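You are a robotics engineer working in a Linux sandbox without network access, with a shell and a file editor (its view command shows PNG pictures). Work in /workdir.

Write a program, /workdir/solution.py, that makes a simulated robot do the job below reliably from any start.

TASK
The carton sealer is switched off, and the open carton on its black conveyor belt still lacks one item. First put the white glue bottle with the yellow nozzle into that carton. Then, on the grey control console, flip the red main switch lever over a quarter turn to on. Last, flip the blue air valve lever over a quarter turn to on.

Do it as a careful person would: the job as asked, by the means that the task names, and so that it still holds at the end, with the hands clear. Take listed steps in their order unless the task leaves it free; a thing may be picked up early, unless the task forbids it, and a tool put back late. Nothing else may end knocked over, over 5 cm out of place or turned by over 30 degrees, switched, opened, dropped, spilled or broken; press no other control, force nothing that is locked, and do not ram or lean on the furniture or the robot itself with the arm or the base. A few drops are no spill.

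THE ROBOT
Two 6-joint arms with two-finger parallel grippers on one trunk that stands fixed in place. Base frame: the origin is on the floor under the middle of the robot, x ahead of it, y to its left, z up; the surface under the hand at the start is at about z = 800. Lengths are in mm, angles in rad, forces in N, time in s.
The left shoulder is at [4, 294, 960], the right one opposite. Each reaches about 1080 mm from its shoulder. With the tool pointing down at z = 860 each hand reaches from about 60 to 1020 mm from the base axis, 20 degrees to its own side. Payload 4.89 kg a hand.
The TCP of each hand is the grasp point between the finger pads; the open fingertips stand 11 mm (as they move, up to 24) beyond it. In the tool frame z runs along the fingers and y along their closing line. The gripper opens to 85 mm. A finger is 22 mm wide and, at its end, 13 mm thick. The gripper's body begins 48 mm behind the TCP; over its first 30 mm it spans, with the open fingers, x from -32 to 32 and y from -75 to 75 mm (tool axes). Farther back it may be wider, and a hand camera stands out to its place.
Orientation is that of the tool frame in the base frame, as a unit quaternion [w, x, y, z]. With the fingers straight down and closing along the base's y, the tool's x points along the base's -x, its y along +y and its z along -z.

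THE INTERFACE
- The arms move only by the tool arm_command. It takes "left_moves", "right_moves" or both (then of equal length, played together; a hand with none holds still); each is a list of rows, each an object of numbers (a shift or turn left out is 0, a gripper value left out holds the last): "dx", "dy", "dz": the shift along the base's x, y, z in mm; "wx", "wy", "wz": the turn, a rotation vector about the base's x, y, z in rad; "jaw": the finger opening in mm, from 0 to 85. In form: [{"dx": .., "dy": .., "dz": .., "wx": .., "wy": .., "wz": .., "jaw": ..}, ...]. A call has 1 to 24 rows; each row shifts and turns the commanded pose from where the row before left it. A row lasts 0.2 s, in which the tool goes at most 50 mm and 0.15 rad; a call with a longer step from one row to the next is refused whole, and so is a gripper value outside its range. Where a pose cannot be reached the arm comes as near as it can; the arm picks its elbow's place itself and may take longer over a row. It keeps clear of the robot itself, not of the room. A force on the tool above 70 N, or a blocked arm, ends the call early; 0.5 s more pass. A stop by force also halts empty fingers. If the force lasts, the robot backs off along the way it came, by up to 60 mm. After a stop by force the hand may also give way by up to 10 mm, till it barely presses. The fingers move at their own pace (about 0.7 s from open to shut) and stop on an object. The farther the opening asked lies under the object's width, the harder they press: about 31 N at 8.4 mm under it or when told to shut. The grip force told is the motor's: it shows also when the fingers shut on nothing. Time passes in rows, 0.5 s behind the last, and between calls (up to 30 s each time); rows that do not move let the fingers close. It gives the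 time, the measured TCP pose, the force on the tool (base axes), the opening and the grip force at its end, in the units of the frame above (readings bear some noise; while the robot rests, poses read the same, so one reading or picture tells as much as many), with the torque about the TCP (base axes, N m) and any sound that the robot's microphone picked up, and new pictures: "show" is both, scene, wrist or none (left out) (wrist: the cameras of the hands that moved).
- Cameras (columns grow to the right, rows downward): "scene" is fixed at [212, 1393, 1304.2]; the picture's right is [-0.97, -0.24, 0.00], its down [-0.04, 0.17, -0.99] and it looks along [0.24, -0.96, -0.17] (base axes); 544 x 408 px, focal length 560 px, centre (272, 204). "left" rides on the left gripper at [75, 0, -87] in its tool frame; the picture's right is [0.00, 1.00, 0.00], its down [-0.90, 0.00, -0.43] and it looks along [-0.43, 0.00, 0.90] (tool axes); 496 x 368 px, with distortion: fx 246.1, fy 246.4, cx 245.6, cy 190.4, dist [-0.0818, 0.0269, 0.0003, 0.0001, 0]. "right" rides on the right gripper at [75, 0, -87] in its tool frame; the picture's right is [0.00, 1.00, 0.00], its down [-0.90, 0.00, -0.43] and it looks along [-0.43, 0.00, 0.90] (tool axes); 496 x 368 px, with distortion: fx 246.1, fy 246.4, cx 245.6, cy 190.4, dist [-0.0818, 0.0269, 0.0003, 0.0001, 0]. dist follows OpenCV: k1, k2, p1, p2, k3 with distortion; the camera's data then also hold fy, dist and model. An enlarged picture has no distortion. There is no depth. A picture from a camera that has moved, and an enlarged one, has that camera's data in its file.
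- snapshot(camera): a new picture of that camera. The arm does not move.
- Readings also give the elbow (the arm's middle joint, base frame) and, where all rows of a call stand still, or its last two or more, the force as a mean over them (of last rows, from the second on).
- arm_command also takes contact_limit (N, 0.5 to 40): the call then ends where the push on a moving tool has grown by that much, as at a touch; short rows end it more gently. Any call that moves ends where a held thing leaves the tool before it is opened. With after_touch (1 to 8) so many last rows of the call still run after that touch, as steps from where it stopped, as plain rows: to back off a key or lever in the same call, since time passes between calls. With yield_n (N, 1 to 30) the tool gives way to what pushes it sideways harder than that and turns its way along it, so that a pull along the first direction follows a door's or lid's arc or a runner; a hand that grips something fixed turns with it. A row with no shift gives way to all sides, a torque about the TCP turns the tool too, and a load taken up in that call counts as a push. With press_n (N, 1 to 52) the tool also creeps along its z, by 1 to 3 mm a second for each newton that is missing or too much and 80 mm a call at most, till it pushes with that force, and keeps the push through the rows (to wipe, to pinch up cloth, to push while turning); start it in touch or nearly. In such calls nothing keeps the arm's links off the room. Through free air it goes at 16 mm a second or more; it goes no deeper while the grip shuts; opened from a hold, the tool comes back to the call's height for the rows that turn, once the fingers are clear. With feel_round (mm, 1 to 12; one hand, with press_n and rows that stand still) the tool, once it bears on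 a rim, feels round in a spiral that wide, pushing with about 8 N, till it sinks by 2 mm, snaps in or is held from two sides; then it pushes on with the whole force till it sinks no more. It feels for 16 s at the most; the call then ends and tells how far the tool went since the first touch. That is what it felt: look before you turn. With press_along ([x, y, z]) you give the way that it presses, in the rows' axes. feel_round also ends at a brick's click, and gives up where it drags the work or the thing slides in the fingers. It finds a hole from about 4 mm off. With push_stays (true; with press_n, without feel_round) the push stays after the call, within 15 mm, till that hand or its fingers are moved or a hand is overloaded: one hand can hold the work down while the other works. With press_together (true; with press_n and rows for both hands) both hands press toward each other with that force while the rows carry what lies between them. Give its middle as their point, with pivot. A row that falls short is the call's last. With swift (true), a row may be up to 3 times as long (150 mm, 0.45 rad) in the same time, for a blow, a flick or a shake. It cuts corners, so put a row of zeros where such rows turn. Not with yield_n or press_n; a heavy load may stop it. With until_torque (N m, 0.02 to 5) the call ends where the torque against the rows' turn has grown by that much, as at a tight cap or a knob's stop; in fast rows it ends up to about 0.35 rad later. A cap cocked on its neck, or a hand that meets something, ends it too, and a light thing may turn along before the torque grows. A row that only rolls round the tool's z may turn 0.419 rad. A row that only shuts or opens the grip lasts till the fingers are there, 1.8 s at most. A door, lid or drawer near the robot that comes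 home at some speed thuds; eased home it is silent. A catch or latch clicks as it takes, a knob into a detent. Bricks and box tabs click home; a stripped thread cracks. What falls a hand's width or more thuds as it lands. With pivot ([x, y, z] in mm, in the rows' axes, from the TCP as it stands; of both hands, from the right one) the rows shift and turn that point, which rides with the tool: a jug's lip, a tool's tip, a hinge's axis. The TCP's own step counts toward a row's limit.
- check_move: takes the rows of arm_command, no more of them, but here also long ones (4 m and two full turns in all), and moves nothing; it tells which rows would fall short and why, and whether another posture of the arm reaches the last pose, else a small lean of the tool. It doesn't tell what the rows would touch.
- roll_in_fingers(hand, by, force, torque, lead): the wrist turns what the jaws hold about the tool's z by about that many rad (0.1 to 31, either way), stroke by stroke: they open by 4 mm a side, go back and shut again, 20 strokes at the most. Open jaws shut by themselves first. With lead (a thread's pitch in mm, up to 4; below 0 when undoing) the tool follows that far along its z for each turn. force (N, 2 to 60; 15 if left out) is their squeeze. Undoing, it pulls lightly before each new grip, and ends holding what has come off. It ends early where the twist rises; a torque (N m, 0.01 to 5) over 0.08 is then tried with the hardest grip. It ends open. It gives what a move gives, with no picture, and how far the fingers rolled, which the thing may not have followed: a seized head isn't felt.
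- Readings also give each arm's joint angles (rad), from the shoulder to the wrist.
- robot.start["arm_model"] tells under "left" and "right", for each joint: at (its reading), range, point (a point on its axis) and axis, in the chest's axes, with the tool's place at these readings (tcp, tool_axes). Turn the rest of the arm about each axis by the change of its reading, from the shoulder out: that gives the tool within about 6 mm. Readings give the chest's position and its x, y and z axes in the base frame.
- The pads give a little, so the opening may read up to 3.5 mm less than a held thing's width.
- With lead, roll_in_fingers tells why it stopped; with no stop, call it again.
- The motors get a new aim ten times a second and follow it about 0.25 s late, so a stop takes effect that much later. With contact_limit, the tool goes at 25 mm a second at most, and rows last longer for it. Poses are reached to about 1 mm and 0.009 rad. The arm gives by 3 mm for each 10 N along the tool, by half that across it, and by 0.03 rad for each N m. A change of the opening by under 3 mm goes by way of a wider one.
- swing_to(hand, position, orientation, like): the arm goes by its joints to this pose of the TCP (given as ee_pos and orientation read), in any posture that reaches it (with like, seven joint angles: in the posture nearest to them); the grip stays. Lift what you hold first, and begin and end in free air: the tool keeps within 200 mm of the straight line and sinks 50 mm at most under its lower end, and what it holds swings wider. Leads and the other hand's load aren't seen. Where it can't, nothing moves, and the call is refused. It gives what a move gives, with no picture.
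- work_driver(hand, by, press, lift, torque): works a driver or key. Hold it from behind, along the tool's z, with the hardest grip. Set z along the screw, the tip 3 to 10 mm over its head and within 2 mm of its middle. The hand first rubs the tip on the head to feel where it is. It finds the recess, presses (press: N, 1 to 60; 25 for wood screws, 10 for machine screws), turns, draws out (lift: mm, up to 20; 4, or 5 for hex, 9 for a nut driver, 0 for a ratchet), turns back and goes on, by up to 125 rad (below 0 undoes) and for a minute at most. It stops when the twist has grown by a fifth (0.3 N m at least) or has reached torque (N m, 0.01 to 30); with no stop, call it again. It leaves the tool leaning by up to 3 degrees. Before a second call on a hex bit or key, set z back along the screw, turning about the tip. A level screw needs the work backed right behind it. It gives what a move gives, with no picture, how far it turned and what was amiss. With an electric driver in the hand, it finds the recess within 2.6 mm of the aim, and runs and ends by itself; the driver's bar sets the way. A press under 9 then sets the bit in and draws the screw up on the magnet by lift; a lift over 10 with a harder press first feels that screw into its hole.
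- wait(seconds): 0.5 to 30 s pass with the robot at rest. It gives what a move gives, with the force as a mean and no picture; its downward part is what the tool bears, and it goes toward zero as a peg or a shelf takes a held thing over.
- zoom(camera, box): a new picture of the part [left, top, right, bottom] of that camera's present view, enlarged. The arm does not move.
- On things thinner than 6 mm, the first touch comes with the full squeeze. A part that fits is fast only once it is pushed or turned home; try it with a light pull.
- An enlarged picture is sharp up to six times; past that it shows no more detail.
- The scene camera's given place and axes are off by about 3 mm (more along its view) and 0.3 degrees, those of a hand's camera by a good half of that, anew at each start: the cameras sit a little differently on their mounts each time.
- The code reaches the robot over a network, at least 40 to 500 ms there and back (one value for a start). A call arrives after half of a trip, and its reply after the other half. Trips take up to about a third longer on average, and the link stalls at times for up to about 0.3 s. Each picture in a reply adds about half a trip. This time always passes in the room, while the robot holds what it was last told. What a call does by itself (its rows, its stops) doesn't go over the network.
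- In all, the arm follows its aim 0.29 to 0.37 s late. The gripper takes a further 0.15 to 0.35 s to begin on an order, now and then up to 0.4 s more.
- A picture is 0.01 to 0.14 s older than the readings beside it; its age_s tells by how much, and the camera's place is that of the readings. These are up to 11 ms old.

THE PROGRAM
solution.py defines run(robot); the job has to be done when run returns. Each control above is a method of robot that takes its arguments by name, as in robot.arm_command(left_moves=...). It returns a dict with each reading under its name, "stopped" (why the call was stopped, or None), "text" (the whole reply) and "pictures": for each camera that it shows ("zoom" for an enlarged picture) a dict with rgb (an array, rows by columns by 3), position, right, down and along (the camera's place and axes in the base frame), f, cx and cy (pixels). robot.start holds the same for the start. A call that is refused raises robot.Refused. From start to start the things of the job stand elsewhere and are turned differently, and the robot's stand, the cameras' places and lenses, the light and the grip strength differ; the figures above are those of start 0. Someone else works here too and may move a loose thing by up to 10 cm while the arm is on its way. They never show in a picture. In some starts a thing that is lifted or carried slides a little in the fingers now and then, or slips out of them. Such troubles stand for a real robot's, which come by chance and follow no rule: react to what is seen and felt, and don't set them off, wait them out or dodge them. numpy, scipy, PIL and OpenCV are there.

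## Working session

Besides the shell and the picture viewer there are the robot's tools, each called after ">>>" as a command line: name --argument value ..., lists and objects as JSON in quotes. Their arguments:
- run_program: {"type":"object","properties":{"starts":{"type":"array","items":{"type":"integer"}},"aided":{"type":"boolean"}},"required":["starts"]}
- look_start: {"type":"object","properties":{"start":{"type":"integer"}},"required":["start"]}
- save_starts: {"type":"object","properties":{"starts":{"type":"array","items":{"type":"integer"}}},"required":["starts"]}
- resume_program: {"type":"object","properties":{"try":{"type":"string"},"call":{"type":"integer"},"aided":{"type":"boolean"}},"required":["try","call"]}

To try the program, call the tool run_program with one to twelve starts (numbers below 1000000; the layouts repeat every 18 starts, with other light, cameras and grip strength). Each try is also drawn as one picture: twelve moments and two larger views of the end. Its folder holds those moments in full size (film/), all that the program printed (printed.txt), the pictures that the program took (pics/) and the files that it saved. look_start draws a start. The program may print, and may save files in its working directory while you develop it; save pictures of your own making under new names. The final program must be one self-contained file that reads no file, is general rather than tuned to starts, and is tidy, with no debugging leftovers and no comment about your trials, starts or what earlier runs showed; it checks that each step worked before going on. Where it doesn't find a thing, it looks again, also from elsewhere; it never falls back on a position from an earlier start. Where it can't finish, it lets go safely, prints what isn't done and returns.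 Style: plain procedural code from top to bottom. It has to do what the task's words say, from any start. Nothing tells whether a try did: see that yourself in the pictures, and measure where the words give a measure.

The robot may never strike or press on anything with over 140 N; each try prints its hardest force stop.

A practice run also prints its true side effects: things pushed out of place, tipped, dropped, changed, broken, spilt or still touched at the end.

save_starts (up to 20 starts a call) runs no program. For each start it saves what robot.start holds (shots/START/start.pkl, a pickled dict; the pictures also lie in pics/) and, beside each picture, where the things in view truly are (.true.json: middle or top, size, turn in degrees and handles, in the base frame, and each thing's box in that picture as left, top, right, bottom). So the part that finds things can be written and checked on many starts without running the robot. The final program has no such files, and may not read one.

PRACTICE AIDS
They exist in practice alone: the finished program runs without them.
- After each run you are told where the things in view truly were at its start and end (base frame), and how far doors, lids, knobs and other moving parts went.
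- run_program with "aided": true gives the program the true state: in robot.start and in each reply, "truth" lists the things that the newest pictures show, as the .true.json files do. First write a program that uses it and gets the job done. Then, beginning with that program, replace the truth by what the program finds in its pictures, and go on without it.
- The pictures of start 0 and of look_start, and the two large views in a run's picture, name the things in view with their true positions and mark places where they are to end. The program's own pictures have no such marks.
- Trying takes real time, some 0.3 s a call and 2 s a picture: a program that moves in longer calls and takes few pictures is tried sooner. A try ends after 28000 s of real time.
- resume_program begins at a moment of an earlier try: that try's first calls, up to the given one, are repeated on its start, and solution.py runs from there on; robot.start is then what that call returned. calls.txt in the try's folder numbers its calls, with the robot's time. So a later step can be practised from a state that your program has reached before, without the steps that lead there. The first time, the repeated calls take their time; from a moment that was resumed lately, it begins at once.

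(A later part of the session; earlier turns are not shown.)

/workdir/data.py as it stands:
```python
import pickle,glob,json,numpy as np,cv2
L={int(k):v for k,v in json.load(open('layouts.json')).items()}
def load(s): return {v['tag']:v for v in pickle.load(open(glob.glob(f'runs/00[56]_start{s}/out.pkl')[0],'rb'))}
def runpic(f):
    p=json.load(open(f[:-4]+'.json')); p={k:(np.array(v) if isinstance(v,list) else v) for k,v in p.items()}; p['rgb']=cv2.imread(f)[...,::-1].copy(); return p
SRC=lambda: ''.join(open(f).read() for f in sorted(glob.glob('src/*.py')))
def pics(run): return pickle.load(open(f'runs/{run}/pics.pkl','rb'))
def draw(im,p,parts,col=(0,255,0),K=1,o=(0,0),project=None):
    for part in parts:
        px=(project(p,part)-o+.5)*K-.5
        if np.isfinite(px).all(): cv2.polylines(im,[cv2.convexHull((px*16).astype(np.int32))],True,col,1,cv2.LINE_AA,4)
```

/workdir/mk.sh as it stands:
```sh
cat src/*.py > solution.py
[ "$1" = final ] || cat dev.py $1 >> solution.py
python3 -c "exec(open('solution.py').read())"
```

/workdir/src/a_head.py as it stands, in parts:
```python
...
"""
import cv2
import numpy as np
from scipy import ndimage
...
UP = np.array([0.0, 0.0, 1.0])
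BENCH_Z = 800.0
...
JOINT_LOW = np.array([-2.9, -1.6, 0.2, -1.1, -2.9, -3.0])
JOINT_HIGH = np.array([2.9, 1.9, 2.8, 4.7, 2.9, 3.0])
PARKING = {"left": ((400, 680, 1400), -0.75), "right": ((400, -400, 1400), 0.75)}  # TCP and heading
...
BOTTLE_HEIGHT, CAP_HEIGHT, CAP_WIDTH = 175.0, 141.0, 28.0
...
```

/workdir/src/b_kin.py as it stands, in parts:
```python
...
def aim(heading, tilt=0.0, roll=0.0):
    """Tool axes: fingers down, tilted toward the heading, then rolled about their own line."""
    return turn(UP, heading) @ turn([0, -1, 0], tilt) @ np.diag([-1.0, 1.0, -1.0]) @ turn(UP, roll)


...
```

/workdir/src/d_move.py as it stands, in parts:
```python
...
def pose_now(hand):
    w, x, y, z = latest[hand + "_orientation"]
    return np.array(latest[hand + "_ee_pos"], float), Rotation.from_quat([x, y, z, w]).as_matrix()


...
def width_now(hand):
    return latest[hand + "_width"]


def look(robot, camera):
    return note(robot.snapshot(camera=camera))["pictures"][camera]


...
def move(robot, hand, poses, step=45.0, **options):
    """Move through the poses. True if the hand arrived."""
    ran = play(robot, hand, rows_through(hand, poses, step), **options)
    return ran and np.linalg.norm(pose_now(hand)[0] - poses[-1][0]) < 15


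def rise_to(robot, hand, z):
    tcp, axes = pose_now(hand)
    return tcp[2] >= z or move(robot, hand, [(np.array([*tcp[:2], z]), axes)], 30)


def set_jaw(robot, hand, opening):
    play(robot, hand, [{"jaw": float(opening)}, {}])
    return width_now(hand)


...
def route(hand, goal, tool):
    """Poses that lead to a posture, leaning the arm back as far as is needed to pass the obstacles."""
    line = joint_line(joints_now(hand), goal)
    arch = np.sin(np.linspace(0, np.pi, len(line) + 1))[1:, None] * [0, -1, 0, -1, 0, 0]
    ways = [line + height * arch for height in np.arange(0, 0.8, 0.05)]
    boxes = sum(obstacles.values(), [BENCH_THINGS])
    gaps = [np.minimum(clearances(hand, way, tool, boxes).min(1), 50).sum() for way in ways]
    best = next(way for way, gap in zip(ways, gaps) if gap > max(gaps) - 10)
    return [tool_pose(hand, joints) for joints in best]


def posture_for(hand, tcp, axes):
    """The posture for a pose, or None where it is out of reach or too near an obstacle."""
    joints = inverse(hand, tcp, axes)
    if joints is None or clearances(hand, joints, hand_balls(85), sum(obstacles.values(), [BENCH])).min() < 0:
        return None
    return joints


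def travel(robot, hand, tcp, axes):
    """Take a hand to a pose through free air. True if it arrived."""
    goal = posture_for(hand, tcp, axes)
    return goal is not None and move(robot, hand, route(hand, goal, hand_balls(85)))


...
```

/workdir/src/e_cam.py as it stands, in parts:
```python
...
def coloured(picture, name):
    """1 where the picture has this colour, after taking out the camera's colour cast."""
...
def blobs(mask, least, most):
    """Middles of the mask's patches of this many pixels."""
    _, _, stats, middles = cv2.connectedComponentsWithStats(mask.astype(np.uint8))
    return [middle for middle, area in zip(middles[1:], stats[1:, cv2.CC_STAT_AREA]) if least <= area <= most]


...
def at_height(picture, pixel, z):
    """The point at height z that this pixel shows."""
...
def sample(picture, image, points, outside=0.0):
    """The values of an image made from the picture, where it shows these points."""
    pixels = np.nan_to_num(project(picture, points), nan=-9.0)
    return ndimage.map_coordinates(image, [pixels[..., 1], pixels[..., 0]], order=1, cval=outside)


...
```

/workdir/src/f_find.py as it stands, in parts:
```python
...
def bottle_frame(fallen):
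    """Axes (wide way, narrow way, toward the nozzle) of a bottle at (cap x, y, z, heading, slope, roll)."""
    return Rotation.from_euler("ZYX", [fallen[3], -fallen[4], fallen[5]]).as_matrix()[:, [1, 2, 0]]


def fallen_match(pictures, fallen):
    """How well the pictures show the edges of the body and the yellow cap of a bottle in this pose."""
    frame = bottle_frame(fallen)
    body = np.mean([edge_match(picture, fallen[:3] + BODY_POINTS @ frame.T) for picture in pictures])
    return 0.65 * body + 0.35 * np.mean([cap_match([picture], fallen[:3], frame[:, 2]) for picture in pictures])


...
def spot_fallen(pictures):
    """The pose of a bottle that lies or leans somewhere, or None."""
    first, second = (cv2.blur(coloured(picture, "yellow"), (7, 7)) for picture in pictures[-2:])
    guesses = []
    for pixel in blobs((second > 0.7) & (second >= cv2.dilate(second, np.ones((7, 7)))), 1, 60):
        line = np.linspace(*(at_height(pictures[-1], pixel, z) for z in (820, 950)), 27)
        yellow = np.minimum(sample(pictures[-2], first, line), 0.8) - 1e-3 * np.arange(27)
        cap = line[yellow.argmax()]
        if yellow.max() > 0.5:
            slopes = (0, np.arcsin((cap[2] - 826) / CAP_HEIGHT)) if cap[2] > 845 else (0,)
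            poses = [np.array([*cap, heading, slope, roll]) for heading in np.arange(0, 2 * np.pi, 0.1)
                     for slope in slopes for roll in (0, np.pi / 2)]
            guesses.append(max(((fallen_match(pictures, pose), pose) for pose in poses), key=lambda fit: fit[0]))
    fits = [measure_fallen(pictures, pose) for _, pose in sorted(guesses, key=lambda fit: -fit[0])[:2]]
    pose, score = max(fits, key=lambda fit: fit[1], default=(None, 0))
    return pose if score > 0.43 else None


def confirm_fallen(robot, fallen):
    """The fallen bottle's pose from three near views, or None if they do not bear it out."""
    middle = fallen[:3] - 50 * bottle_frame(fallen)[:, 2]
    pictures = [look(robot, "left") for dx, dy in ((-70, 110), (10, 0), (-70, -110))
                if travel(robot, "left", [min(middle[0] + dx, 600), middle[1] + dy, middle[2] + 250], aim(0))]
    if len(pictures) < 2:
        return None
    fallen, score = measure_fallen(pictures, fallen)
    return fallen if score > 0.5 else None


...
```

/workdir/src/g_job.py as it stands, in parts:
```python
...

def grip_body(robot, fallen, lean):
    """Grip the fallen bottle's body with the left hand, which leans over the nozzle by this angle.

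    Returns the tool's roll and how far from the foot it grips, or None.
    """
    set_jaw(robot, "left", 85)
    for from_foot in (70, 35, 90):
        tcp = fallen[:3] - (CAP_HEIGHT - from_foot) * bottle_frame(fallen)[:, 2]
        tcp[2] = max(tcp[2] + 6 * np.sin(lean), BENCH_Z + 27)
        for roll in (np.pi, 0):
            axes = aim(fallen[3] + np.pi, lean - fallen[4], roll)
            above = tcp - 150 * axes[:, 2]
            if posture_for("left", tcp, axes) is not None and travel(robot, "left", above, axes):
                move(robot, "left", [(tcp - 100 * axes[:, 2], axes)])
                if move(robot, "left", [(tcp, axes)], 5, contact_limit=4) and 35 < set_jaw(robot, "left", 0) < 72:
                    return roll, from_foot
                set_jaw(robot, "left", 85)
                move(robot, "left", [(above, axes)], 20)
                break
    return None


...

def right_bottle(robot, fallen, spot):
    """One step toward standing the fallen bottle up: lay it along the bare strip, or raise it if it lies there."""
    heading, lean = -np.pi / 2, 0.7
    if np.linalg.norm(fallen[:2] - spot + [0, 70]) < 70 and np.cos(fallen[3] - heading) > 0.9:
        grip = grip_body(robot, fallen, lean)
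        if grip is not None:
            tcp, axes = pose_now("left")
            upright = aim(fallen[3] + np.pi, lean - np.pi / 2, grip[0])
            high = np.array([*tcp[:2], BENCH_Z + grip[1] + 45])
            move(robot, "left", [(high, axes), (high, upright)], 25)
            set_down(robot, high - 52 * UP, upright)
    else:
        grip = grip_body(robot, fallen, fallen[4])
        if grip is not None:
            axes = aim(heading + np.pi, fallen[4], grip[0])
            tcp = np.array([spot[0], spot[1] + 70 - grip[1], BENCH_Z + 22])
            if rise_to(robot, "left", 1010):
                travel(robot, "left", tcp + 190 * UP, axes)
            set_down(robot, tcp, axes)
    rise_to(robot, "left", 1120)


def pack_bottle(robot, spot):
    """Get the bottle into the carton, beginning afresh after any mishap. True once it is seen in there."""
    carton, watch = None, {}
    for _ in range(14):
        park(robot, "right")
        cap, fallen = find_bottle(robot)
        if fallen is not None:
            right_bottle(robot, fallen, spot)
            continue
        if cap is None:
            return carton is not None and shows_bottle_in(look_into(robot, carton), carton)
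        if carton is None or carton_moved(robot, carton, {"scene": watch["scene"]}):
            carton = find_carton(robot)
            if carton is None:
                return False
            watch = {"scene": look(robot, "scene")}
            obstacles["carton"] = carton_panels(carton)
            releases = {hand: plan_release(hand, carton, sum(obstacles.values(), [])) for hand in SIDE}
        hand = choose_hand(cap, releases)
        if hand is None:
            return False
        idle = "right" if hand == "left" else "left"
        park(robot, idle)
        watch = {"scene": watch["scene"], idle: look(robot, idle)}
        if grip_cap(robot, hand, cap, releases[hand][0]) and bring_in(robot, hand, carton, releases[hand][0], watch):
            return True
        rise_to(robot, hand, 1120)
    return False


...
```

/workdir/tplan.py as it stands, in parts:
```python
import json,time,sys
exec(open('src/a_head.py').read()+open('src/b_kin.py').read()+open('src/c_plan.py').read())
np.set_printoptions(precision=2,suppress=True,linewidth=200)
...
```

>>> run_program --starts '[9]' --aided true

```text
start 9: the program ran to its end; ended at 93 s after 216 calls; force stops 0; side effects: none; picture: runs/014_start9/film.png
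truly, at the start (base frame, mm): craft glue bottle middle [299.0, 274.0, 887.0], turned -8.0 degrees; main switch middle [590.0, -70.0, 872.0], turned to 0.0 degrees (shut 0.0, open 90.0); air valve middle [590.0, -150.0, 872.0], turned to 0.0 degrees (shut 0.0, open 90.0); arm button middle [505.0, -285.0, 866.0], slid to -0.0 (shut 0.0, open 5.0); front emergency stop middle [515.0, -405.0, 886.0], slid to 0.0 (shut 0.0, open 8.0); jog button middle [505.0, -230.0, 866.0], slid to -0.0 (shut 0.0, open 5.0); counter zero button middle [505.0, -340.0, 866.0], slid to -0.0 (shut 0.0, open 5.0); speed dial middle [590.0, -225.0, 872.0], turned to 45.0 degrees (shut 0.0, open 90.0); reset button middle [505.0, -175.0, 866.0], slid to -0.0 (shut 0.0, open 5.0); stop button middle [505.0, -120.0, 866.0], slid to -0.0 (shut 0.0, open 5.0); leading flap of the open carton middle [848.0, -82.0, 1113.0], turned to 17.0 degrees (shut 90.0, open 0.0); start button middle [505.0, -65.0, 866.0], slid to -0.0 (shut 0.0, open 5.0)
truly, at the end (base frame, mm): craft glue bottle middle [299.0, 274.0, 887.0], turned -8.0 degrees; main switch middle [590.0, -70.0, 872.0], turned to 0.0 degrees (shut 0.0, open 90.0); air valve middle [590.0, -150.0, 872.0], turned to 0.0 degrees (shut 0.0, open 90.0); light bulb box middle [467.0, 190.0, 859.0], turned -82.0 degrees; light bulb box middle [472.0, 290.0, 859.0], turned -96.0 degrees; box of wood screws middle [567.0, 200.0, 826.0], turned -88.0 degrees; box of wood screws middle [472.0, 60.0, 826.0], turned -87.0 degrees; light bulb box middle [572.0, 330.0, 859.0], turned -86.0 degrees; small wax polish tin middle [472.0, 400.0, 836.0], turned -80.0 degrees; box of wood screws middle [567.0, 60.0, 826.0], turned -94.0 degrees; start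 button middle [505.0, -65.0, 866.0], slid to -0.0 (shut 0.0, open 5.0); small enamel tin middle [572.0, 440.0, 836.0], turned -105.0 degrees; stop button middle [505.0, -120.0, 866.0], slid to -0.0 (shut 0.0, open 5.0); front flap of the open carton middle [831.0, 119.0, 1120.0], turned to -2.0 degrees (shut 90.0, open 0.0); lid middle [592.0, 560.0, 953.0], turned -90.0 degrees
truly, parts that move: main switch turns from 0 (shut) to 90 (open) degrees: 0 at the start, 0 to 0 on the way, 0 at the end; air valve turns from 0 (shut) to 90 (open) degrees: 0 at the start, 0 to 0 on the way, 0 at the end; arm button slides from 0 (shut) to 5 (open) mm: -0 at the start, -0 to -0 on the way, -0 at the end; front emergency stop slides from 0 (shut) to 8 (open) mm: 0 at the start, 0 to 0 on the way, 0 at the end; jog button slides from 0 (shut) to 5 (open) mm: -0 at the start, -0 to -0 on the way, -0 at the end; counter zero button slides from 0 (shut) to 5 (open) mm: -0 at the start, -0 to -0 on the way, -0 at the end; speed dial turns from 0 (shut) to 90 (open) degrees: 45 at the start, 45 to 45 on the way, 45 at the end; reset button slides from 0 (shut) to 5 (open) mm: -0 at the start, -0 to -0 on the way, -0 at the end
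, 866.0], 'handles': [[505.0, -175.0, 872.0]], 'moves': 'slides', 'axis': [0.0, 0.0, -1.0], 'now': -0.0, 'shut_open': [0.0, 5.0]}], 'pictures': {}}
    230 350 left hand would fall short: row 3 (row 3: the arm would meet the robot's body; short by 116.0 mm and 0.0 rad; no clear posture reaches the last pose from here; it does with the tool turned by [0.0, 0.524, 0.0] rad about the base axes)
left 230 ...(2.50) ...(2.70) xxx(none) xxx(none) xxx(none) xxx(none) xxx(2.77)
    270 350 left hand would fall short: row 3 (row 3: the arm would meet the robot's body; short by 53.0 mm and 0.0 rad; no clear posture reaches the last pose from here; it does with the tool turned by [-0.192, 0.192, 0.0] rad about the base axes)
left 270 ...(2.44) ...(2.64) xxx(2.76) xxx(none) xxx(none) xxx(none) ...(2.71)
left 310 ...(2.38) ...(2.57) ...(2.68) ...(2.75) x..(2.77) ...(2.74) ...(2.63)
left 350 ...(2.32) ...(2.49) ...(2.60) ...(2.66) ...(2.68) ...(2.65) ...(2.55)
left 400 ...(2.22) ...(2.39) ...(2.48) ...(2.54) ...(2.55) ...(2.53) ...(2.44)
    230 350 right hand would fall short: row 1, 2, 3 (row 1: joint 3 at its end (1 is at the shoulder); short by 14.0 mm and 0.0 rad; no clear posture reaches the last pose from here)
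right 230 ...(2.00) ...(1.70) xxx(1.43) xxx(1.15) xxx(0.79) xxx(none) xxx(none)
    270 350 right hand would fall short: row 1, 2, 3 (row 1: joint 3 at its end (1 is at the shoulder); short by 14.0 mm and 0.0 rad; no clear posture reaches the last pose from here)
right 270 ...(1.95) ...(1.66) xxx(1.39) xxx(1.11) xxx(0.73) xxx(none) xxx(none)
    310 350 right hand would fall short: row 1, 2, 3 (row 1: joint 3 at its end (1 is at the shoulder); short by 14.0 mm and 0.0 rad; no clear posture reaches the last pose from here; it does with the tool turned by [0.0, 0.524, 0.0] rad about the base axes)
right 310 ...(1.91) ...(1.61) ...(1.34) xxx(1.05) xxx(0.65) xxx(none) xxx(none)
    350 350 right hand would fall short: row 1, 3 (row 1: joint 3 at its end (1 is at the shoulder); short by 14.0 mm and 0.0 rad; no clear posture reaches the last pose from here; it does with the tool turned by [0.0, 0.262, 0.0] rad about the base axes)
right 350 ...(1.85) ...(1.56) ...(1.28) xxx(0.98) xxx(0.55) xxx(none) xxx(none)
    400 350 right hand would fall short: row 1 (row 1: joint 3 at its end (1 is at the shoulder); short by 14.0 mm and 0.0 rad; another posture of the arm reaches the last pose)
right 400 ...(1.77) ...(1.48) ...(1.20) xxx(0.88) xxx(0.36) xxx(none) xxx(none)
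```

```bash
cd /workdir && python3 - <<'E'
import re
def sub(f,a,b):
    s=open(f).read(); assert s.count(a)==1,(f,a,s.count(a)); open(f,'w').write(s.replace(a,b))
sub('src/a_head.py','JOINT_HIGH = np.array([2.9, 1.9, 2.8,','JOINT_HIGH = np.array([2.9, 1.9, 2.75,')
sub('src/d_move.py','''    ways = [line + height * arch for height in np.arange(0, 0.8, 0.05)]
''','''    ways = [line + height * arch for height in np.arange(0, 0.8, 0.05)]
    ways = [way for way in ways if way[:, 1].min() >= min(line[:, 1].min(), -0.6)]
''')
sub('src/f_find.py','''    first, second = (cv2.blur(coloured(picture, "yellow"), (7, 7)) for picture in pictures[-2:])
    guesses = []
    for pixel in blobs((second > 0.7) & (second >= cv2.dilate(second, np.ones((7, 7)))), 1, 60):
        line = np.linspace(*(at_height(pictures[-1], pixel, z) for z in (820, 950)), 27)
        yellow = np.minimum(sample(pictures[-2], first, line), 0.8) - 1e-3 * np.arange(27)
        cap = line[yellow.argmax()]
        if yellow.max() > 0.5:
''','''    first, second = (cv2.GaussianBlur(coloured(picture, "yellow"), (0, 0), 3) for picture in pictures[-2:])
    guesses = []
    for pixel in blobs((second > 0.5) & (second >= cv2.dilate(second, np.ones((7, 7)))), 1, 500):
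        line = np.linspace(*(at_height(pictures[-1], pixel, z) for z in (820, 950)), 27)
        yellow = sample(pictures[-2], first, line) - 2e-3 * np.arange(27)
        cap = line[yellow.argmax()]
        if yellow.max() > 0.4:
''')
sub('src/f_find.py','''    pictures = [look(robot, "left") for dx, dy in ((-70, 110), (10, 0), (-70, -110))
                if travel(robot, "left", [min(middle[0] + dx, 600), middle[1] + dy, middle[2] + 250], aim(0))]
''','''    views = [[np.clip(middle[0] + dx, 320, 600), middle[1] + dy, middle[2] + 250]
             for dx, dy in ((-70, 110), (10, 0), (-70, -110))]
    pictures = [look(robot, "left") for view in views if travel(robot, "left", view, aim(0))]
''')
s=open('src/g_job.py').read()
a=s.index('def grip_body'); b=s.index('def pack_bottle')
s=s[:a]+'''def grip_body(robot, fallen, leans):
    """Grip the fallen bottle's body with the left hand, leaning over the nozzle by the first angle within reach.

    Returns the lean, the tool's roll and how far from the foot it grips, or None.
    """
    set_jaw(robot, "left", 85)
    for from_foot in (70, 35, 90):
        for lean, roll in itertools.product(leans, (np.pi, 0)):
            axes = aim(fallen[3] + np.pi, lean - fallen[4], roll)
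            tcp = fallen[:3] - (CAP_HEIGHT - from_foot) * bottle_frame(fallen)[:, 2]
            tcp[2] = max(tcp[2] + 6 * abs(np.sin(lean)), BENCH_Z + 27)
            near = tcp - 100 * axes[:, 2]
            if posture_for("left", tcp, axes) is not None and travel(robot, "left", near + 130 * UP, axes):
                if (move(robot, "left", [(near, axes)], 25) and move(robot, "left", [(tcp, axes)], 5, contact_limit=4)
                        and 35 < set_jaw(robot, "left", 0) < 72):
                    return lean, roll, from_foot
                set_jaw(robot, "left", 85)
                move(robot, "left", [(near, axes), (near + 130 * UP, axes)], 20)
                break
    return None


def set_down(robot, tcp, axes):
    """Lower what the left hand holds till it rests, at most to this pose; let go and draw back."""
    if width_now("left") > 3 and move(robot, "left", [(tcp + 35 * UP, axes)], 25):
        move(robot, "left", [(tcp, axes)], 3, contact_limit=4)
    set_jaw(robot, "left", 85)
    tcp, axes = pose_now("left")
    move(robot, "left", [(tcp - 130 * axes[:, 2], axes)], 20)


def lay_along_strip(robot, fallen, spot):
    """Lay the fallen bottle on the bare strip of the bench, with its nozzle to the robot's right."""
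    grip = grip_body(robot, fallen, fallen[4] + np.array([0, 0.4, -0.4, 0.75, -0.75]))
    if grip is not None:
        lean, roll, from_foot = grip
        tcp, axes = np.array([spot[0], spot[1] + 70 - from_foot, BENCH_Z + 22]), aim(np.pi / 2, lean, roll)
        if rise_to(robot, "left", 1040):
            travel(robot, "left", tcp + 220 * UP, axes)
        set_down(robot, tcp, axes)


def stand_up(robot, fallen):
    """Raise the bottle that lies on the bare strip and stand it on its foot."""
    grip = grip_body(robot, fallen, [0.7])
    if grip is not None:
        lean, roll, from_foot = grip
        tcp, axes = pose_now("left")
        upright = aim(fallen[3] + np.pi, lean - np.pi / 2, roll)
        high = np.array([*tcp[:2], BENCH_Z + from_foot + 45])
        move(robot, "left", [(high, axes), (high, upright)], 25)
        set_down(robot, high - 52 * UP, upright)


'''+s[b:]
s=s.replace('''            right_bottle(robot, fallen, spot)
            continue
''','''            if np.linalg.norm(fallen[:2] - spot + [0, 70]) < 70 and np.sin(fallen[3]) < -0.9:
                stand_up(robot, fallen)
            else:
                lay_along_strip(robot, fallen, spot)
            rise_to(robot, "left", 1120)
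            continue
''')
open('src/g_job.py','w').write(s)
sub('src/a_head.py','import cv2\n','import itertools\n\nimport cv2\n')
sub('dev.py','right_bottle','lay_along_strip')
E
cat > v.py <<'E'
from data import *
exec(SRC())
import time
np.set_printoptions(precision=2,suppress=True)
for run,t0 in (('013_start9',70),('013_start13',111),('013_start5',62),('013_start5',127),('013_start5',228),('012_start3',0)):
    P=[p for p in pics(run) if p['time']>t0 and p['cam']=='left' and abs(p['position'][2]-1387)<5 and abs(p['position'][0]-255)<5]
    if run=='012_start3': P=P[2:]
    t=time.time(); f=spot_fallen(P[:2]); print(run,P[0]['time'],f,None if f is None else fallen_match(P[:2],f),time.time()-t)
E
python3 v.py
```

```text
013_start9 76.6 [205.74 357.57 822.31   2.97   0.02  -0.25] 0.6008857375335368 3.9502615928649902
013_start13 116.7 [277.37 274.7  825.65   4.04   0.    -0.18] 0.6735957726218441 2.5337657928466797
013_start5 65.9 [280.58 195.07 818.62   2.33  -0.02   0.16] 0.6305621670951485 3.222529649734497
013_start5 130.3 [387.43 -70.22 823.29   4.71  -0.01   0.17] 0.5854058403444193 3.1207826137542725
013_start5 230.8 [390.01 261.42 823.15   0.68   0.02   3.2 ] 0.6774702698984731 3.647082805633545
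012_start3 65.5 [559.89 -11.77 831.9    6.18   0.04   2.48] 0.5130114441685347 2.7751431465148926
```

```bash
cd /workdir && bash mk.sh
```

```text
(no output)
```

>>> run_program --starts '[3,8,9,10,12,13,14,15,17]' --aided true

```text
start 3: the program ran to its end; ended at 187 s after 96 calls; force stops 0; side effects: none; picture: runs/015_start3/film.png
truly, at the start (base frame, mm): craft glue bottle middle [430.0, 96.0, 887.0], turned 10.0 degrees; main switch middle [640.0, -70.0, 872.0], turned to 0.0 degrees (shut 0.0, open 90.0); air valve middle [640.0, -150.0, 872.0], turned to 0.0 degrees (shut 0.0, open 90.0)
truly, at the end (base frame, mm): craft glue bottle middle [929.0, 194.0, 901.0], turned 47.0 degrees; open carton top [968.0, 151.0, 814.0], turned 76.0 degrees; main switch middle [640.0, -70.0, 872.0], turned to 90.0 degrees (shut 0.0, open 90.0); air valve middle [640.0, -150.0, 872.0], turned to 90.0 degrees (shut 0.0, open 90.0)
truly, parts that move: main switch turns from 0 (shut) to 90 (open) degrees: 0 at the start, 0 to 90 on the way, 90 at the end; air valve turns from 0 (shut) to 90 (open) degrees: 0 at the start, 0 to 90 on the way, 90 at the end; reset button slides from 0 (shut) to 5 (open) mm: -0 at the start, -0 to -0 on the way, -0 at the end; stop button slides from 0 (shut) to 5 (open) mm: -0 at the start, -0 to -0 on the way, -0 at the end; jog button slides from 0 (shut) to 5 (open) mm: -0 at the start, -0 to -0 on the way, -0 at the end; start button slides from 0 (shut) to 5 (open) mm: -0 at the start, -0 to -0 on the way, -0 at the end; arm button slides from 0 (shut) to 5 (open) mm: -0 at the start, -0 to -0 on the way, -0 at the end; speed dial turns from 0 (shut) to 90 (open) degrees: 45 at the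 start, 45 to 45 on the way, 45 at the end
Done.

start 8: the program ran to its end; ended at 144 s after 75 calls; force stops 0; side effects: none; picture: runs/015_start8/film.png
truly, at the start (base frame, mm): craft glue bottle middle [386.0, 229.0, 887.0], turned 143.0 degrees; main switch middle [590.0, -70.0, 872.0], turned to 0.0 degrees (shut 0.0, open 90.0); air valve middle [590.0, -150.0, 872.0], turned to 0.0 degrees (shut 0.0, open 90.0); trailing flap of the open carton middle [753.0, -54.0, 1115.0], turned to 3.0 degrees (shut 90.0, open 0.0); jog button middle [505.0, -230.0, 866.0], slid to -0.0 (shut 0.0, open 5.0); reset button middle [505.0, -175.0, 866.0], slid to -0.0 (shut 0.0, open 5.0); arm button middle [505.0, -285.0, 866.0], slid to -0.0 (shut 0.0, open 5.0); stop button middle [505.0, -120.0, 866.0], slid to -0.0 (shut 0.0, open 5.0); counter zero button middle [505.0, -340.0, 866.0], slid to -0.0 (shut 0.0, open 5.0); speed dial middle [590.0, -225.0, 872.0], turned to 45.0 degrees (shut 0.0, open 90.0); front emergency stop middle [515.0, -405.0, 886.0], slid to 0.0 (shut 0.0, open 8.0); start button middle [505.0, -65.0, 866.0], slid to -0.0 (shut 0.0, open 5.0)
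truly, at the end (base frame, mm): craft glue bottle middle [809.0, -16.0, 901.0], turned 103.0 degrees; open carton top [928.0, -56.0, 814.0], turned -1.0 degrees; main switch middle [590.0, -70.0, 872.0], turned to 90.0 degrees (shut 0.0, open 90.0); air valve middle [590.0, -150.0, 872.0], turned to 90.0 degrees (shut 0.0, open 90.0)
truly, parts that move: main switch turns from 0 (shut) to 90 (open) degrees: 0 at the start, 0 to 90 on the way, 90 at the end; air valve turns from 0 (shut) to 90 (open) degrees: 0 at the start, 0 to 90 on the way, 90 at the end; trailing flap of the open carton turns from 90 (shut) to 0 (open) degrees: 3 at the start, 3 to 3 on the way, 3 at the end; jog button slides from 0 (shut) to 5 (open) mm: -0 at the start, -0 to -0 on the way, -0 at the end; reset button slides from 0 (shut) to 5 (open) mm: -0 at the start, -0 to -0 on the way, -0 at the end; arm button slides from 0 (shut) to 5 (open) mm: -0 at the start, -0 to -0 on the way, -0 at the end; stop button slides from 0 (shut) to 5 (open) mm: -0 at the start, -0 to -0 on the way, -0 at the end; counter zero button slides from 0 (shut) to 5 (open) mm: -0 at the start, -0 to -0 on the way, -0 at the end
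Done.

start 9: the program ran to its end; ended at 250 s after 105 calls; force stops 0; side effects: none; picture: runs/015_start9/film.png
truly, at the start (base frame, mm): craft glue bottle middle [299.0, 274.0, 887.0], turned -8.0 degrees; main switch middle [590.0, -70.0, 872.0], turned to 0.0 degrees (shut 0.0, open 90.0); air valve middle [590.0, -150.0, 872.0], turned to 0.0 degrees (shut 0.0, open 90.0); arm button middle [505.0, -285.0, 866.0], slid to -0.0 (shut 0.0, open 5.0); front emergency stop middle [515.0, -405.0, 886.0], slid to 0.0 (shut 0.0, open 8.0); jog button middle [505.0, -230.0, 866.0], slid to -0.0 (shut 0.0, open 5.0); counter zero button middle [505.0, -340.0, 866.0], slid to -0.0 (shut 0.0, open 5.0); speed dial middle [590.0, -225.0, 872.0], turned to 45.0 degrees (shut 0.0, open 90.0); reset button middle [505.0, -175.0, 866.0], slid to -0.0 (shut 0.0, open 5.0); stop button middle [505.0, -120.0, 866.0], slid to -0.0 (shut 0.0, open 5.0); leading flap of the open carton middle [848.0, -82.0, 1113.0], turned to 17.0 degrees (shut 90.0, open 0.0); start button middle [505.0, -65.0, 866.0], slid to -0.0 (shut 0.0, open 5.0)
truly, at the end (base frame, mm): craft glue bottle middle [191.0, 178.0, 821.0], turned -72.0 degrees; open carton top [933.0, 55.0, 814.0], turned -122.0 degrees; main switch middle [590.0, -70.0, 872.0], turned to 0.0 degrees (shut 0.0, open 90.0); air valve middle [590.0, -150.0, 872.0], turned to 0.0 degrees (shut 0.0, open 90.0)
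truly, parts that move: main switch turns from 0 (shut) to 90 (open) degrees: 0 at the start, 0 to 0 on the way, 0 at the end; air valve turns from 0 (shut) to 90 (open) degrees: 0 at the start, 0 to 0 on the way, 0 at the end; arm button slides from 0 (shut) to 5 (open) mm: -0 at the start, -0 to -0 on the way, -0 at the end; front emergency stop slides from 0 (shut) to 8 (open) mm: 0 at the start, 0 to 0 on the way, 0 at the end; jog button slides from 0 (shut) to 5 (open) mm: -0 at the start, -0 to -0 on the way, -0 at the end; counter zero button slides from 0 (shut) to 5 (open) mm: -0 at the start, -0 to -0 on the way, -0 at the end; speed dial turns from 0 (shut) to 90 (open) degrees: 45 at the start, 45 to 45 on the way, 45 at the end; reset button slides from 0 (shut) to 5 (open) mm: -0 at the start, -0 to -0 on the way, -0 at the end
Not done: the glue bottle is not in the carton; the main switch is not on; the air valve is not on.

start 10: the program ran to its end; ended at 164 s after 76 calls; force stops 0; side effects: none; picture: runs/015_start10/film.png
truly, at the start (base frame, mm): craft glue bottle middle [389.0, 185.0, 887.0], turned 118.0 degrees; main switch middle [590.0, -70.0, 872.0], turned to 0.0 degrees (shut 0.0, open 90.0); air valve middle [590.0, -150.0, 872.0], turned to 0.0 degrees (shut 0.0, open 90.0); reset button middle [505.0, -175.0, 866.0], slid to -0.0 (shut 0.0, open 5.0); stop button middle [505.0, -120.0, 866.0], slid to -0.0 (shut 0.0, open 5.0); jog button middle [505.0, -230.0, 866.0], slid to -0.0 (shut 0.0, open 5.0); start button middle [505.0, -65.0, 866.0], slid to -0.0 (shut 0.0, open 5.0)
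truly, at the end (base frame, mm): craft glue bottle middle [804.0, -91.0, 901.0], turned 169.0 degrees; main switch middle [590.0, -70.0, 872.0], turned to 90.0 degrees (shut 0.0, open 90.0); air valve middle [590.0, -150.0, 872.0], turned to 90.0 degrees (shut 0.0, open 90.0)
truly, parts that move: main switch turns from 0 (shut) to 90 (open) degrees: 0 at the start, 0 to 90 on the way, 90 at the end; air valve turns from 0 (shut) to 90 (open) degrees: 0 at the start, 0 to 90 on the way, 90 at the end; reset button slides from 0 (shut) to 5 (open) mm: -0 at the start, -0 to -0 on the way, -0 at the end; stop button slides from 0 (shut) to 5 (open) mm: -0 at the start, -0 to -0 on the way, -0 at the end; jog button slides from 0 (shut) to 5 (open) mm: -0 at the start, -0 to -0 on the way, -0 at the end; start button slides from 0 (shut) to 5 (open) mm: -0 at the start, -0 to -0 on the way, -0 at the end; arm button slides from 0 (shut) to 5 (open) mm: -0 at the start, -0 to -0 on the way, -0 at the end; speed dial turns from 0 (shut) to 90 (open) degrees: 45 at the start, 45 to 45 on the way, 45 at the end
Done.

start 12: the program ran to its end; ended at 179 s after 75 calls; force stops 0; side effects: none; picture: runs/015_start12/film.png
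truly, at the start (base frame, mm): craft glue bottle middle [356.0, 291.0, 887.0], turned 88.0 degrees; main switch middle [590.0, -120.0, 872.0], turned to 0.0 degrees (shut 0.0, open 90.0); air valve middle [590.0, -200.0, 872.0], turned to 0.0 degrees (shut 0.0, open 90.0); jog button middle [505.0, -280.0, 866.0], slid to -0.0 (shut 0.0, open 5.0); light bulb box middle [473.0, 140.0, 859.0], turned -82.0 degrees; arm button middle [505.0, -335.0, 866.0], slid to -0.0 (shut 0.0, open 5.0)
truly, at the end (base frame, mm): craft glue bottle middle [897.0, 118.0, 901.0], turned 101.0 degrees; open carton top [925.0, 1.0, 814.0], turned -103.0 degrees; main switch middle [590.0, -120.0, 872.0], turned to 90.0 degrees (shut 0.0, open 90.0); air valve middle [590.0, -200.0, 872.0], turned to 90.0 degrees (shut 0.0, open 90.0)
truly, parts that move: main switch turns from 0 (shut) to 90 (open) degrees: 0 at the start, 0 to 90 on the way, 90 at the end; air valve turns from 0 (shut) to 90 (open) degrees: 0 at the start, 0 to 90 on the way, 90 at the end; jog button slides from 0 (shut) to 5 (open) mm: -0 at the start, -0 to -0 on the way, -0 at the end; arm button slides from 0 (shut) to 5 (open) mm: -0 at the start, -0 to -0 on the way, -0 at the end; stop button slides from 0 (shut) to 5 (open) mm: -0 at the start, -0 to -0 on the way, -0 at the end; start button slides from 0 (shut) to 5 (open) mm: -0 at the start, -0 to -0 on the way, -0 at the end; reset button slides from 0 (shut) to 5 (open) mm: -0 at the start, -0 to -0 on the way, -0 at the end; speed dial turns from 0 (shut) to 90 (open) degrees: 45 at the start, 45 to 45 on the way, 45 at the end
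Done.

start 13: the program ran to its end; ended at 169 s after 78 calls; force stops 0; side effects: none; picture: runs/015_start13/film.png
truly, at the start (base frame, mm): craft glue bottle middle [384.0, 449.0, 887.0], turned 19.0 degrees; main switch middle [590.0, -20.0, 872.0], turned to 0.0 degrees (shut 0.0, open 90.0); air valve middle [590.0, -100.0, 872.0], turned to 0.0 degrees (shut 0.0, open 90.0); back flap of the open carton middle [734.0, 309.0, 1120.0], turned to -3.0 degrees (shut 90.0, open 0.0); light bulb box middle [505.0, 301.0, 859.0], turned -82.0 degrees; light bulb box middle [510.0, 401.0, 859.0], turned -96.0 degrees; leading flap of the open carton middle [821.0, 491.0, 1113.0], turned to 17.0 degrees (shut 90.0, open 0.0); trailing flap of the open carton middle [888.0, 161.0, 1115.0], turned to 3.0 degrees (shut 90.0, open 0.0); box of wood screws middle [510.0, 171.0, 826.0], turned -87.0 degrees; box of wood screws middle [605.0, 311.0, 826.0], turned -88.0 degrees; light bulb box middle [610.0, 441.0, 859.0], turned -86.0 degrees
truly, at the end (base frame, mm): craft glue bottle middle [783.0, 381.0, 901.0], turned 0.0 degrees; open carton top [853.0, 333.0, 814.0], turned 101.0 degrees; main switch middle [590.0, -20.0, 872.0], turned to 90.0 degrees (shut 0.0, open 90.0); air valve middle [590.0, -100.0, 872.0], turned to 90.0 degrees (shut 0.0, open 90.0)
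truly, parts that move: main switch turns from 0 (shut) to 90 (open) degrees: 0 at the start, 0 to 90 on the way, 90 at the end; air valve turns from 0 (shut) to 90 (open) degrees: 0 at the start, 0 to 90 on the way, 90 at the end; back flap of the open carton turns from 90 (shut) to 0 (open) degrees: -3 at the start, -3 to -3 on the way, -3 at the end; leading flap of the open carton turns from 90 (shut) to 0 (open) degrees: 17 at the start, 17 to 17 on the way, 17 at the end; trailing flap of the open carton turns from 90 (shut) to 0 (open) degrees: 3 at the start, 3 to 3 on the way, 3 at the end; reset button slides from 0 (shut) to 5 (open) mm: -0 at the start, -0 to -0 on the way, -0 at the end; jog button slides from 0 (shut) to 5 (open) mm: -0 at the start, -0 to -0 on the way, -0 at the end; stop button slides from 0 (shut) to 5 (open) mm: -0 at the start, -0 to -0 on the way, -0 at the end
Done.

start 14: the program ran to its end; ended at 244 s after 115 calls; force stops 0; side effects: none; picture: runs/015_start14/film.png
truly, at the start (base frame, mm): craft glue bottle middle [364.0, 144.0, 887.0], turned -121.0 degrees; main switch middle [590.0, -70.0, 872.0], turned to 0.0 degrees (shut 0.0, open 90.0); air valve middle [590.0, -150.0, 872.0], turned to 0.0 degrees (shut 0.0, open 90.0)
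truly, at the end (base frame, mm): craft glue bottle middle [842.0, 263.0, 901.0], turned -98.0 degrees; open carton top [863.0, 202.0, 814.0], turned -128.0 degrees; main switch middle [590.0, -70.0, 872.0], turned to 90.0 degrees (shut 0.0, open 90.0); air valve middle [590.0, -150.0, 872.0], turned to 90.0 degrees (shut 0.0, open 90.0)
truly, parts that move: main switch turns from 0 (shut) to 90 (open) degrees: 0 at the start, 0 to 90 on the way, 90 at the end; air valve turns from 0 (shut) to 90 (open) degrees: 0 at the start, 0 to 90 on the way, 90 at the end; reset button slides from 0 (shut) to 5 (open) mm: -0 at the start, -0 to -0 on the way, -0 at the end; stop button slides from 0 (shut) to 5 (open) mm: -0 at the start, -0 to -0 on the way, -0 at the end; jog button slides from 0 (shut) to 5 (open) mm: -0 at the start, -0 to -0 on the way, -0 at the end; start button slides from 0 (shut) to 5 (open) mm: -0 at the start, -0 to -0 on the way, -0 at the end; arm button slides from 0 (shut) to 5 (open) mm: -0 at the start, -0 to -0 on the way, -0 at the end; speed dial turns from 0 (shut) to 90 (open) degrees: 45 at the start, 45 to 45 on the way, 45 at the end
Done.

start 15: the program ran to its end; ended at 150 s after 76 calls; force stops 0; side effects: none; picture: runs/015_start15/film.png
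truly, at the start (base frame, mm): craft glue bottle middle [382.0, 360.0, 887.0], turned 73.0 degrees; main switch middle [590.0, -70.0, 872.0], turned to 0.0 degrees (shut 0.0, open 90.0); air valve middle [590.0, -150.0, 872.0], turned to 0.0 degrees (shut 0.0, open 90.0)
truly, at the end (base frame, mm): craft glue bottle middle [843.0, 239.0, 901.0], turned 21.0 degrees; open carton top [919.0, 148.0, 814.0], turned -95.0 degrees; main switch middle [590.0, -70.0, 872.0], turned to 90.0 degrees (shut 0.0, open 90.0); air valve middle [590.0, -150.0, 872.0], turned to 90.0 degrees (shut 0.0, open 90.0)
truly, parts that move: main switch turns from 0 (shut) to 90 (open) degrees: 0 at the start, 0 to 90 on the way, 90 at the end; air valve turns from 0 (shut) to 90 (open) degrees: 0 at the start, 0 to 90 on the way, 90 at the end; reset button slides from 0 (shut) to 5 (open) mm: -0 at the start, -0 to -0 on the way, -0 at the end; stop button slides from 0 (shut) to 5 (open) mm: -0 at the start, -0 to -0 on the way, -0 at the end; jog button slides from 0 (shut) to 5 (open) mm: -0 at the start, -0 to -0 on the way, -0 at the end; start button slides from 0 (shut) to 5 (open) mm: -0 at the start, -0 to -0 on the way, -0 at the end; arm button slides from 0 (shut) to 5 (open) mm: -0 at the start, -0 to -0 on the way, -0 at the end; speed dial turns from 0 (shut) to 90 (open) degrees: 45 at the start, 45 to 45 on the way, 45 at the end
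Done.

start 17: the program ran to its end; ended at 152 s after 76 calls; force stops 0; side effects: none; picture: runs/015_start17/film.png
truly, at the start (base frame, mm): craft glue bottle middle [299.0, 252.0, 887.0], turned 68.0 degrees; main switch middle [590.0, -20.0, 872.0], turned to 0.0 degrees (shut 0.0, open 90.0); air valve middle [590.0, -100.0, 872.0], turned to 0.0 degrees (shut 0.0, open 90.0); front emergency stop middle [515.0, -355.0, 886.0], slid to 0.0 (shut 0.0, open 8.0); counter zero button middle [505.0, -290.0, 866.0], slid to -0.0 (shut 0.0, open 5.0); arm button middle [505.0, -235.0, 866.0], slid to -0.0 (shut 0.0, open 5.0); trailing flap of the open carton middle [843.0, -141.0, 1115.0], turned to 3.0 degrees (shut 90.0, open 0.0); jog button middle [505.0, -180.0, 866.0], slid to -0.0 (shut 0.0, open 5.0); speed dial middle [590.0, -175.0, 872.0], turned to 45.0 degrees (shut 0.0, open 90.0); reset button middle [505.0, -125.0, 866.0], slid to -0.0 (shut 0.0, open 5.0); stop button middle [505.0, -70.0, 866.0], slid to -0.0 (shut 0.0, open 5.0); light bulb box middle [505.0, 216.0, 859.0], turned -82.0 degrees; start button middle [505.0, -15.0, 866.0], slid to -0.0 (shut 0.0, open 5.0); back flap of the open carton middle [778.0, 62.0, 1120.0], turned to -3.0 degrees (shut 90.0, open 0.0)
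truly, at the end (base frame, mm): craft glue bottle middle [814.0, -83.0, 901.0], turned 129.0 degrees; main switch middle [590.0, -20.0, 872.0], turned to 90.0 degrees (shut 0.0, open 90.0); air valve middle [590.0, -100.0, 872.0], turned to 90.0 degrees (shut 0.0, open 90.0)
truly, parts that move: main switch turns from 0 (shut) to 90 (open) degrees: 0 at the start, 0 to 90 on the way, 90 at the end; air valve turns from 0 (shut) to 90 (open) degrees: 0 at the start, 0 to 90 on the way, 90 at the end; front emergency stop slides from 0 (shut) to 8 (open) mm: 0 at the start, 0 to 0 on the way, 0 at the end; counter zero button slides from 0 (shut) to 5 (open) mm: -0 at the start, -0 to -0 on the way, -0 at the end; arm button slides from 0 (shut) to 5 (open) mm: -0 at the start, -0 to -0 on the way, -0 at the end; trailing flap of the open carton turns from 90 (shut) to 0 (open) degrees: 3 at the start, -12.4 to 3 on the way, -12.4 at the end; jog button slides from 0 (shut) to 5 (open) mm: -0 at the start, -0 to -0 on the way, -0 at the end; speed dial turns from 0 (shut) to 90 (open) degrees: 45 at the start, 45 to 45 on the way, 45 at the end
Done.
```

```bash
cd /workdir && cat > lg.py <<'E'
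import sys,re
run,t0,t1=sys.argv[1],float(sys.argv[2]),float(sys.argv[3]); skip=sys.argv[4] if len(sys.argv)>4 else 'measure_fallen|spot_fallen -> None|spot_standing -> None'
for l in open(f'runs/{run}/log.txt'):
    try: t=float(l.split()[0])
    except: continue
    if t0<=t<=t1 and not re.search(skip,re.sub(' +',' ',l)): print(re.sub(r' +',' ',l.rstrip()).replace('TRUTH ','T:').replace('craft glue ','')[:125])
E
python3 lg.py 015_start9 29 260; echo; python3 lg.py 015_start14 25 190; echo; python3 lg.py 015_start17 20 100
```

```text
 29.3 T:open cartonF [ 933. 55. 0. -122. 0.]
 29.3 measure_carton -> ([934.05 55.01 4.16],0.82) (1.3s)
 29.3 find_carton -> [934.05 55.01 4.16] (2.4s)
 29.3 plan_release (left) -> ([0.32 1.14 0.2 1.36 1.54 2.26],20.23) (1.3s)
 29.3 plan_release (right) -> ([ 0.35 1.14 0.2 1.4 1.61 -2.9 ],25.71) (2.1s)
 29.3 choose_hand -> left
 37.2 width left 70.5 z 1469.4
 47.6 spot_standing -> [299.26 272.76 941. ]
 49.8 spot_standing -> [299.59 272.41 941. ]
 54.2 spot_standing -> [299.82 271.59 941. ]
 56.9 width left 29.9 z 949.9
 56.9 T:bottle in hand [-7.29 0.67 61.66]
 56.9 grip_cap -> True
 56.9 cap_in_hand -> -4.91
 60.0 width left 22.1 z 991.7
 60.0 T:bottle in hand [ -8.75 -5.4 103.37]
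 61.2 STOP stopped in row 2 (left hand): the force on the tool changed by as much [301.6, 270.7, 991.2] [401.2, -400.4, 1398.
 61.2 width left 10.2 z 991.2
 61.2 T:bottle in hand [ -8.46 -2.16 102.92]
 63.4 width left 70.4 z 991.0
 63.4 T:bottle [305. 276. 887. -9. 0.]
 63.4 put_back -> None
 63.4 bring_in -> False
 76.1 spot_standing -> [303.15 275.55 941. ]
 76.1 find_bottle -> ([303.15 275.55 941. ],None)
 76.1 carton_moved -> False
 76.1 choose_hand -> left
 85.0 spot_standing -> [305.26 274.81 941. ]
 87.1 spot_standing -> [305.65 274.3 941. ]
 91.5 spot_standing -> [305.28 273.83 941. ]
 94.2 width left 29.2 z 949.1
 94.2 T:bottle in hand [-4.86 -0.16 60.96]
 94.2 grip_cap -> True
 94.2 cap_in_hand -> -3.73
 97.8 width left 11.7 z 989.7
 97.8 T:bottle in hand [-6.04 0. 98.55]
 99.3 STOP stopped in row 4 (left hand): the force on the tool changed by as much [306.9, 274.7, 986.5] [401.1, -400.4, 1398.
 102.7 width left 70.3 z 985.6
 102.7 put_back -> None
 102.7 bring_in -> False
 115.5 spot_standing -> [303.22 276.11 941. ]
 115.5 find_bottle -> ([303.22 276.11 941. ],None)
 115.5 carton_moved -> False
 115.5 choose_hand -> left
 124.3 spot_standing -> [305.95 274.83 941. ]
 126.5 spot_standing -> [305.81 274.3 941. ]
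 130.8 spot_standing -> [305.79 273.9 941. ]
 133.3 width left 29.1 z 954.5
 133.3 T:bottle in hand [-5.52 -0.14 66.34]
 133.3 grip_cap -> True
 133.3 cap_in_hand -> 0.42
 136.0 cap_in_hand -> 0.62
 138.5 cap_in_hand -> 0.51
 141.2 STOP stopped in row 5 (left hand): the held thing left the tool; the comman [307.9, 274.6, 1282.0] [401.1, -400.3, 139
 141.2 HEARD thud
 141.2 width left 0.0 z 1282.0
 141.2 T:bottle [191. 178. 821. -72. 90.]
 143.4 width left 70.4 z 1282.0
 143.4 put_back -> None
 143.4 bring_in -> False
 154.1 spot_fallen -> [138.89 160.82 826.18 3.45 0.11 3.06] (4.6s)
 167.5 confirm_fallen -> None (1.8s)
 190.1 spot_fallen -> [ 492.98 -393.5 862.95 4.7 0.05 -0.3 ] (5.6s)
 198.9 travel False left [ 503.74 -343.56 1110.65] [ 421. -232. 1110.2]
 198.9 travel False left [ 423.74 -453.56 1110.65] [ 421. -232. 1110.2]
 198.9 confirm_fallen -> None
 204.2 spot_fallen -> [140.16 159.81 826.62 3.47 0.03 0.03] (4.7s)
 218.0 confirm_fallen -> None (1.8s)
 232.2 find_bottle -> (None,None) (34.6s)
 240.8 shows_bottle_in -> False
 240.8 pack_bottle -> False (45.1s)

 29.4 T:open cartonF [ 863. 202. 0. -128. 0.]
 29.4 measure_carton -> ([863.29 200.69 4.05],0.82) (1.6s)
 29.4 find_carton -> [863.29 200.69 4.05] (2.7s)
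 29.4 plan_release (left) -> ([0.03 1.14 0.2 1.03 1.57 0.06],0.20)
 29.4 plan_release (right) -> ([ 0.53 1.18 0.2 1.86 1.53 -0.03],67.23)
 29.4 choose_hand -> left
 36.1 width left 70.6 z 1468.9
 43.1 spot_standing -> [364.27 143.68 941. ]
 45.4 spot_standing -> [363.4 143.91 941. ]
 49.8 spot_standing -> [363.16 144.14 941. ]
 52.7 width left 29.4 z 951.6
 52.7 T:bottle in hand [-16.86 -1.4 61.37]
 52.7 grip_cap -> True
 52.7 cap_in_hand -> 1.55
 55.6 width left 12.0 z 990.9
 55.6 T:bottle in hand [-25.22 -0.86 93.69]
 57.4 STOP stopped in row 5 (left hand): the force on the tool changed by as much [368.3, 142.6, 984.9] [402.4, -400.7, 1398.
 59.8 width left 70.0 z 985.1
 59.8 put_back -> None
 59.8 bring_in -> False
 69.7 spot_standing -> [365.42 144.66 941. ]
 69.7 find_bottle -> ([365.42 144.66 941. ],None)
 69.7 carton_moved -> False
 69.7 choose_hand -> left
 78.6 spot_standing -> [364.25 144.75 941. ]
 80.8 spot_standing -> [363.72 145.24 941. ]
 85.3 spot_standing -> [363.02 145.26 941. ]
 88.0 width left 29.2 z 950.6
 88.0 T:bottle in hand [-17.74 -1.21 60.05]
 88.0 grip_cap -> True
 88.0 cap_in_hand -> -7.20
 91.6 width left 11.1 z 989.4
 91.6 T:bottle in hand [-27.61 -0.99 95.55]
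 93.2 STOP stopped in row 3 (left hand): the force on the tool changed by as much [366.7, 142.6, 987.6] [402.4, -400.7, 1399.
 96.3 width left 70.6 z 986.6
 96.3 T:bottle [ 364. 147. 887. -119. 0.]
 96.3 put_back -> None
 96.3 bring_in -> False
 106.4 spot_standing -> [365.76 146.78 941. ]
 106.4 find_bottle -> ([365.76 146.78 941. ],None)
 106.4 carton_moved -> False
 106.4 choose_hand -> left
 115.2 spot_standing -> [364.46 146.99 941. ]
 117.5 spot_standing -> [363.61 147.05 941. ]
 122.0 spot_standing -> [363.35 147.36 941. ]
 124.8 width left 29.2 z 951.1
 124.8 T:bottle in hand [-16.52 -1.05 60.95]
 124.8 grip_cap -> True
 124.8 cap_in_hand -> 0.30
 127.5 cap_in_hand -> 1.19
 130.1 cap_in_hand -> 0.22
 132.7 cap_in_hand -> -1.13
 137.2 carton_moved -> False
 147.2 T:front flap of the open carton [ 772. 278. 1121. -0.5 0. ]
 147.2 T:trailing flap of the open carton [ 974. 342. 1115. 3. 0.]
 147.2 T:leading flap of the open carton [ 764. 78. 1116. 17. 0.]
 148.9 width left 48.5 z 969.4
 148.9 T:bottle [842. 263. 902. -98. 0.]
 151.1 T:trailing flap of the open carton [ 972. 339. 1115. 3. 0.]
 151.1 T:leading flap of the open carton [ 763. 76. 1113. 17. 0.]
 151.1 shows_bottle_in -> True
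 156.4 bring_in -> True
 156.4 pack_bottle -> True (8.8s)
 166.2 width right 36.0 z 1398.9
 189.7 width right 12.0 z 896.3

 25.7 T:open cartonF [894. 27. 0. 73. 0.]
 25.7 measure_carton -> ([884.99 -0.05 4.43],0.87) (1.0s)
 25.7 find_carton -> [884.99 -0.05 4.43] (2.1s)
 25.7 plan_release (left) -> ([ 0.2 1.14 0.2 1.21 1.53 -2.67],9.45) (1.6s)
 25.7 plan_release (right) -> ([ 0.26 1.15 0.2 1.13 1.58 -0.15],-6.00)
 25.7 choose_hand -> right
 38.5 width right 70.2 z 1399.8
 48.6 spot_standing -> [300.53 251.1 941. ]
 50.1 spot_standing -> [300.62 251.25 941. ]
 54.0 spot_standing -> [300.43 251.33 941. ]
 55.9 width right 29.5 z 952.0
 55.9 T:bottle in hand [-9.93 -1.34 63.39]
 55.9 grip_cap -> True
 55.9 cap_in_hand -> 1.91
 58.1 cap_in_hand -> 2.23
 60.0 cap_in_hand -> 2.10
 61.8 cap_in_hand -> 1.20
 66.5 carton_moved -> False
 73.6 T:trailing flap of the open carton [ 842. -144. 1115. -0.7 0. ]
 76.5 STOP stopped in row 12 (right hand): the force on the tool changed by as mu [401.2, 679.5, 1398.9] [818.5, -82.3, 966.5
 76.5 T:trailing flap of the open carton [ 838. -157. 1114. -12.3 0. ]
 78.1 width right 47.9 z 966.4
 78.1 T:bottle [814. -83. 901. 129. 0.]
 79.8 shows_bottle_in -> True
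 84.6 bring_in -> True (1.3s)
 84.6 pack_bottle -> True (6.7s)
 86.1 width right 36.2 z 1355.3
```

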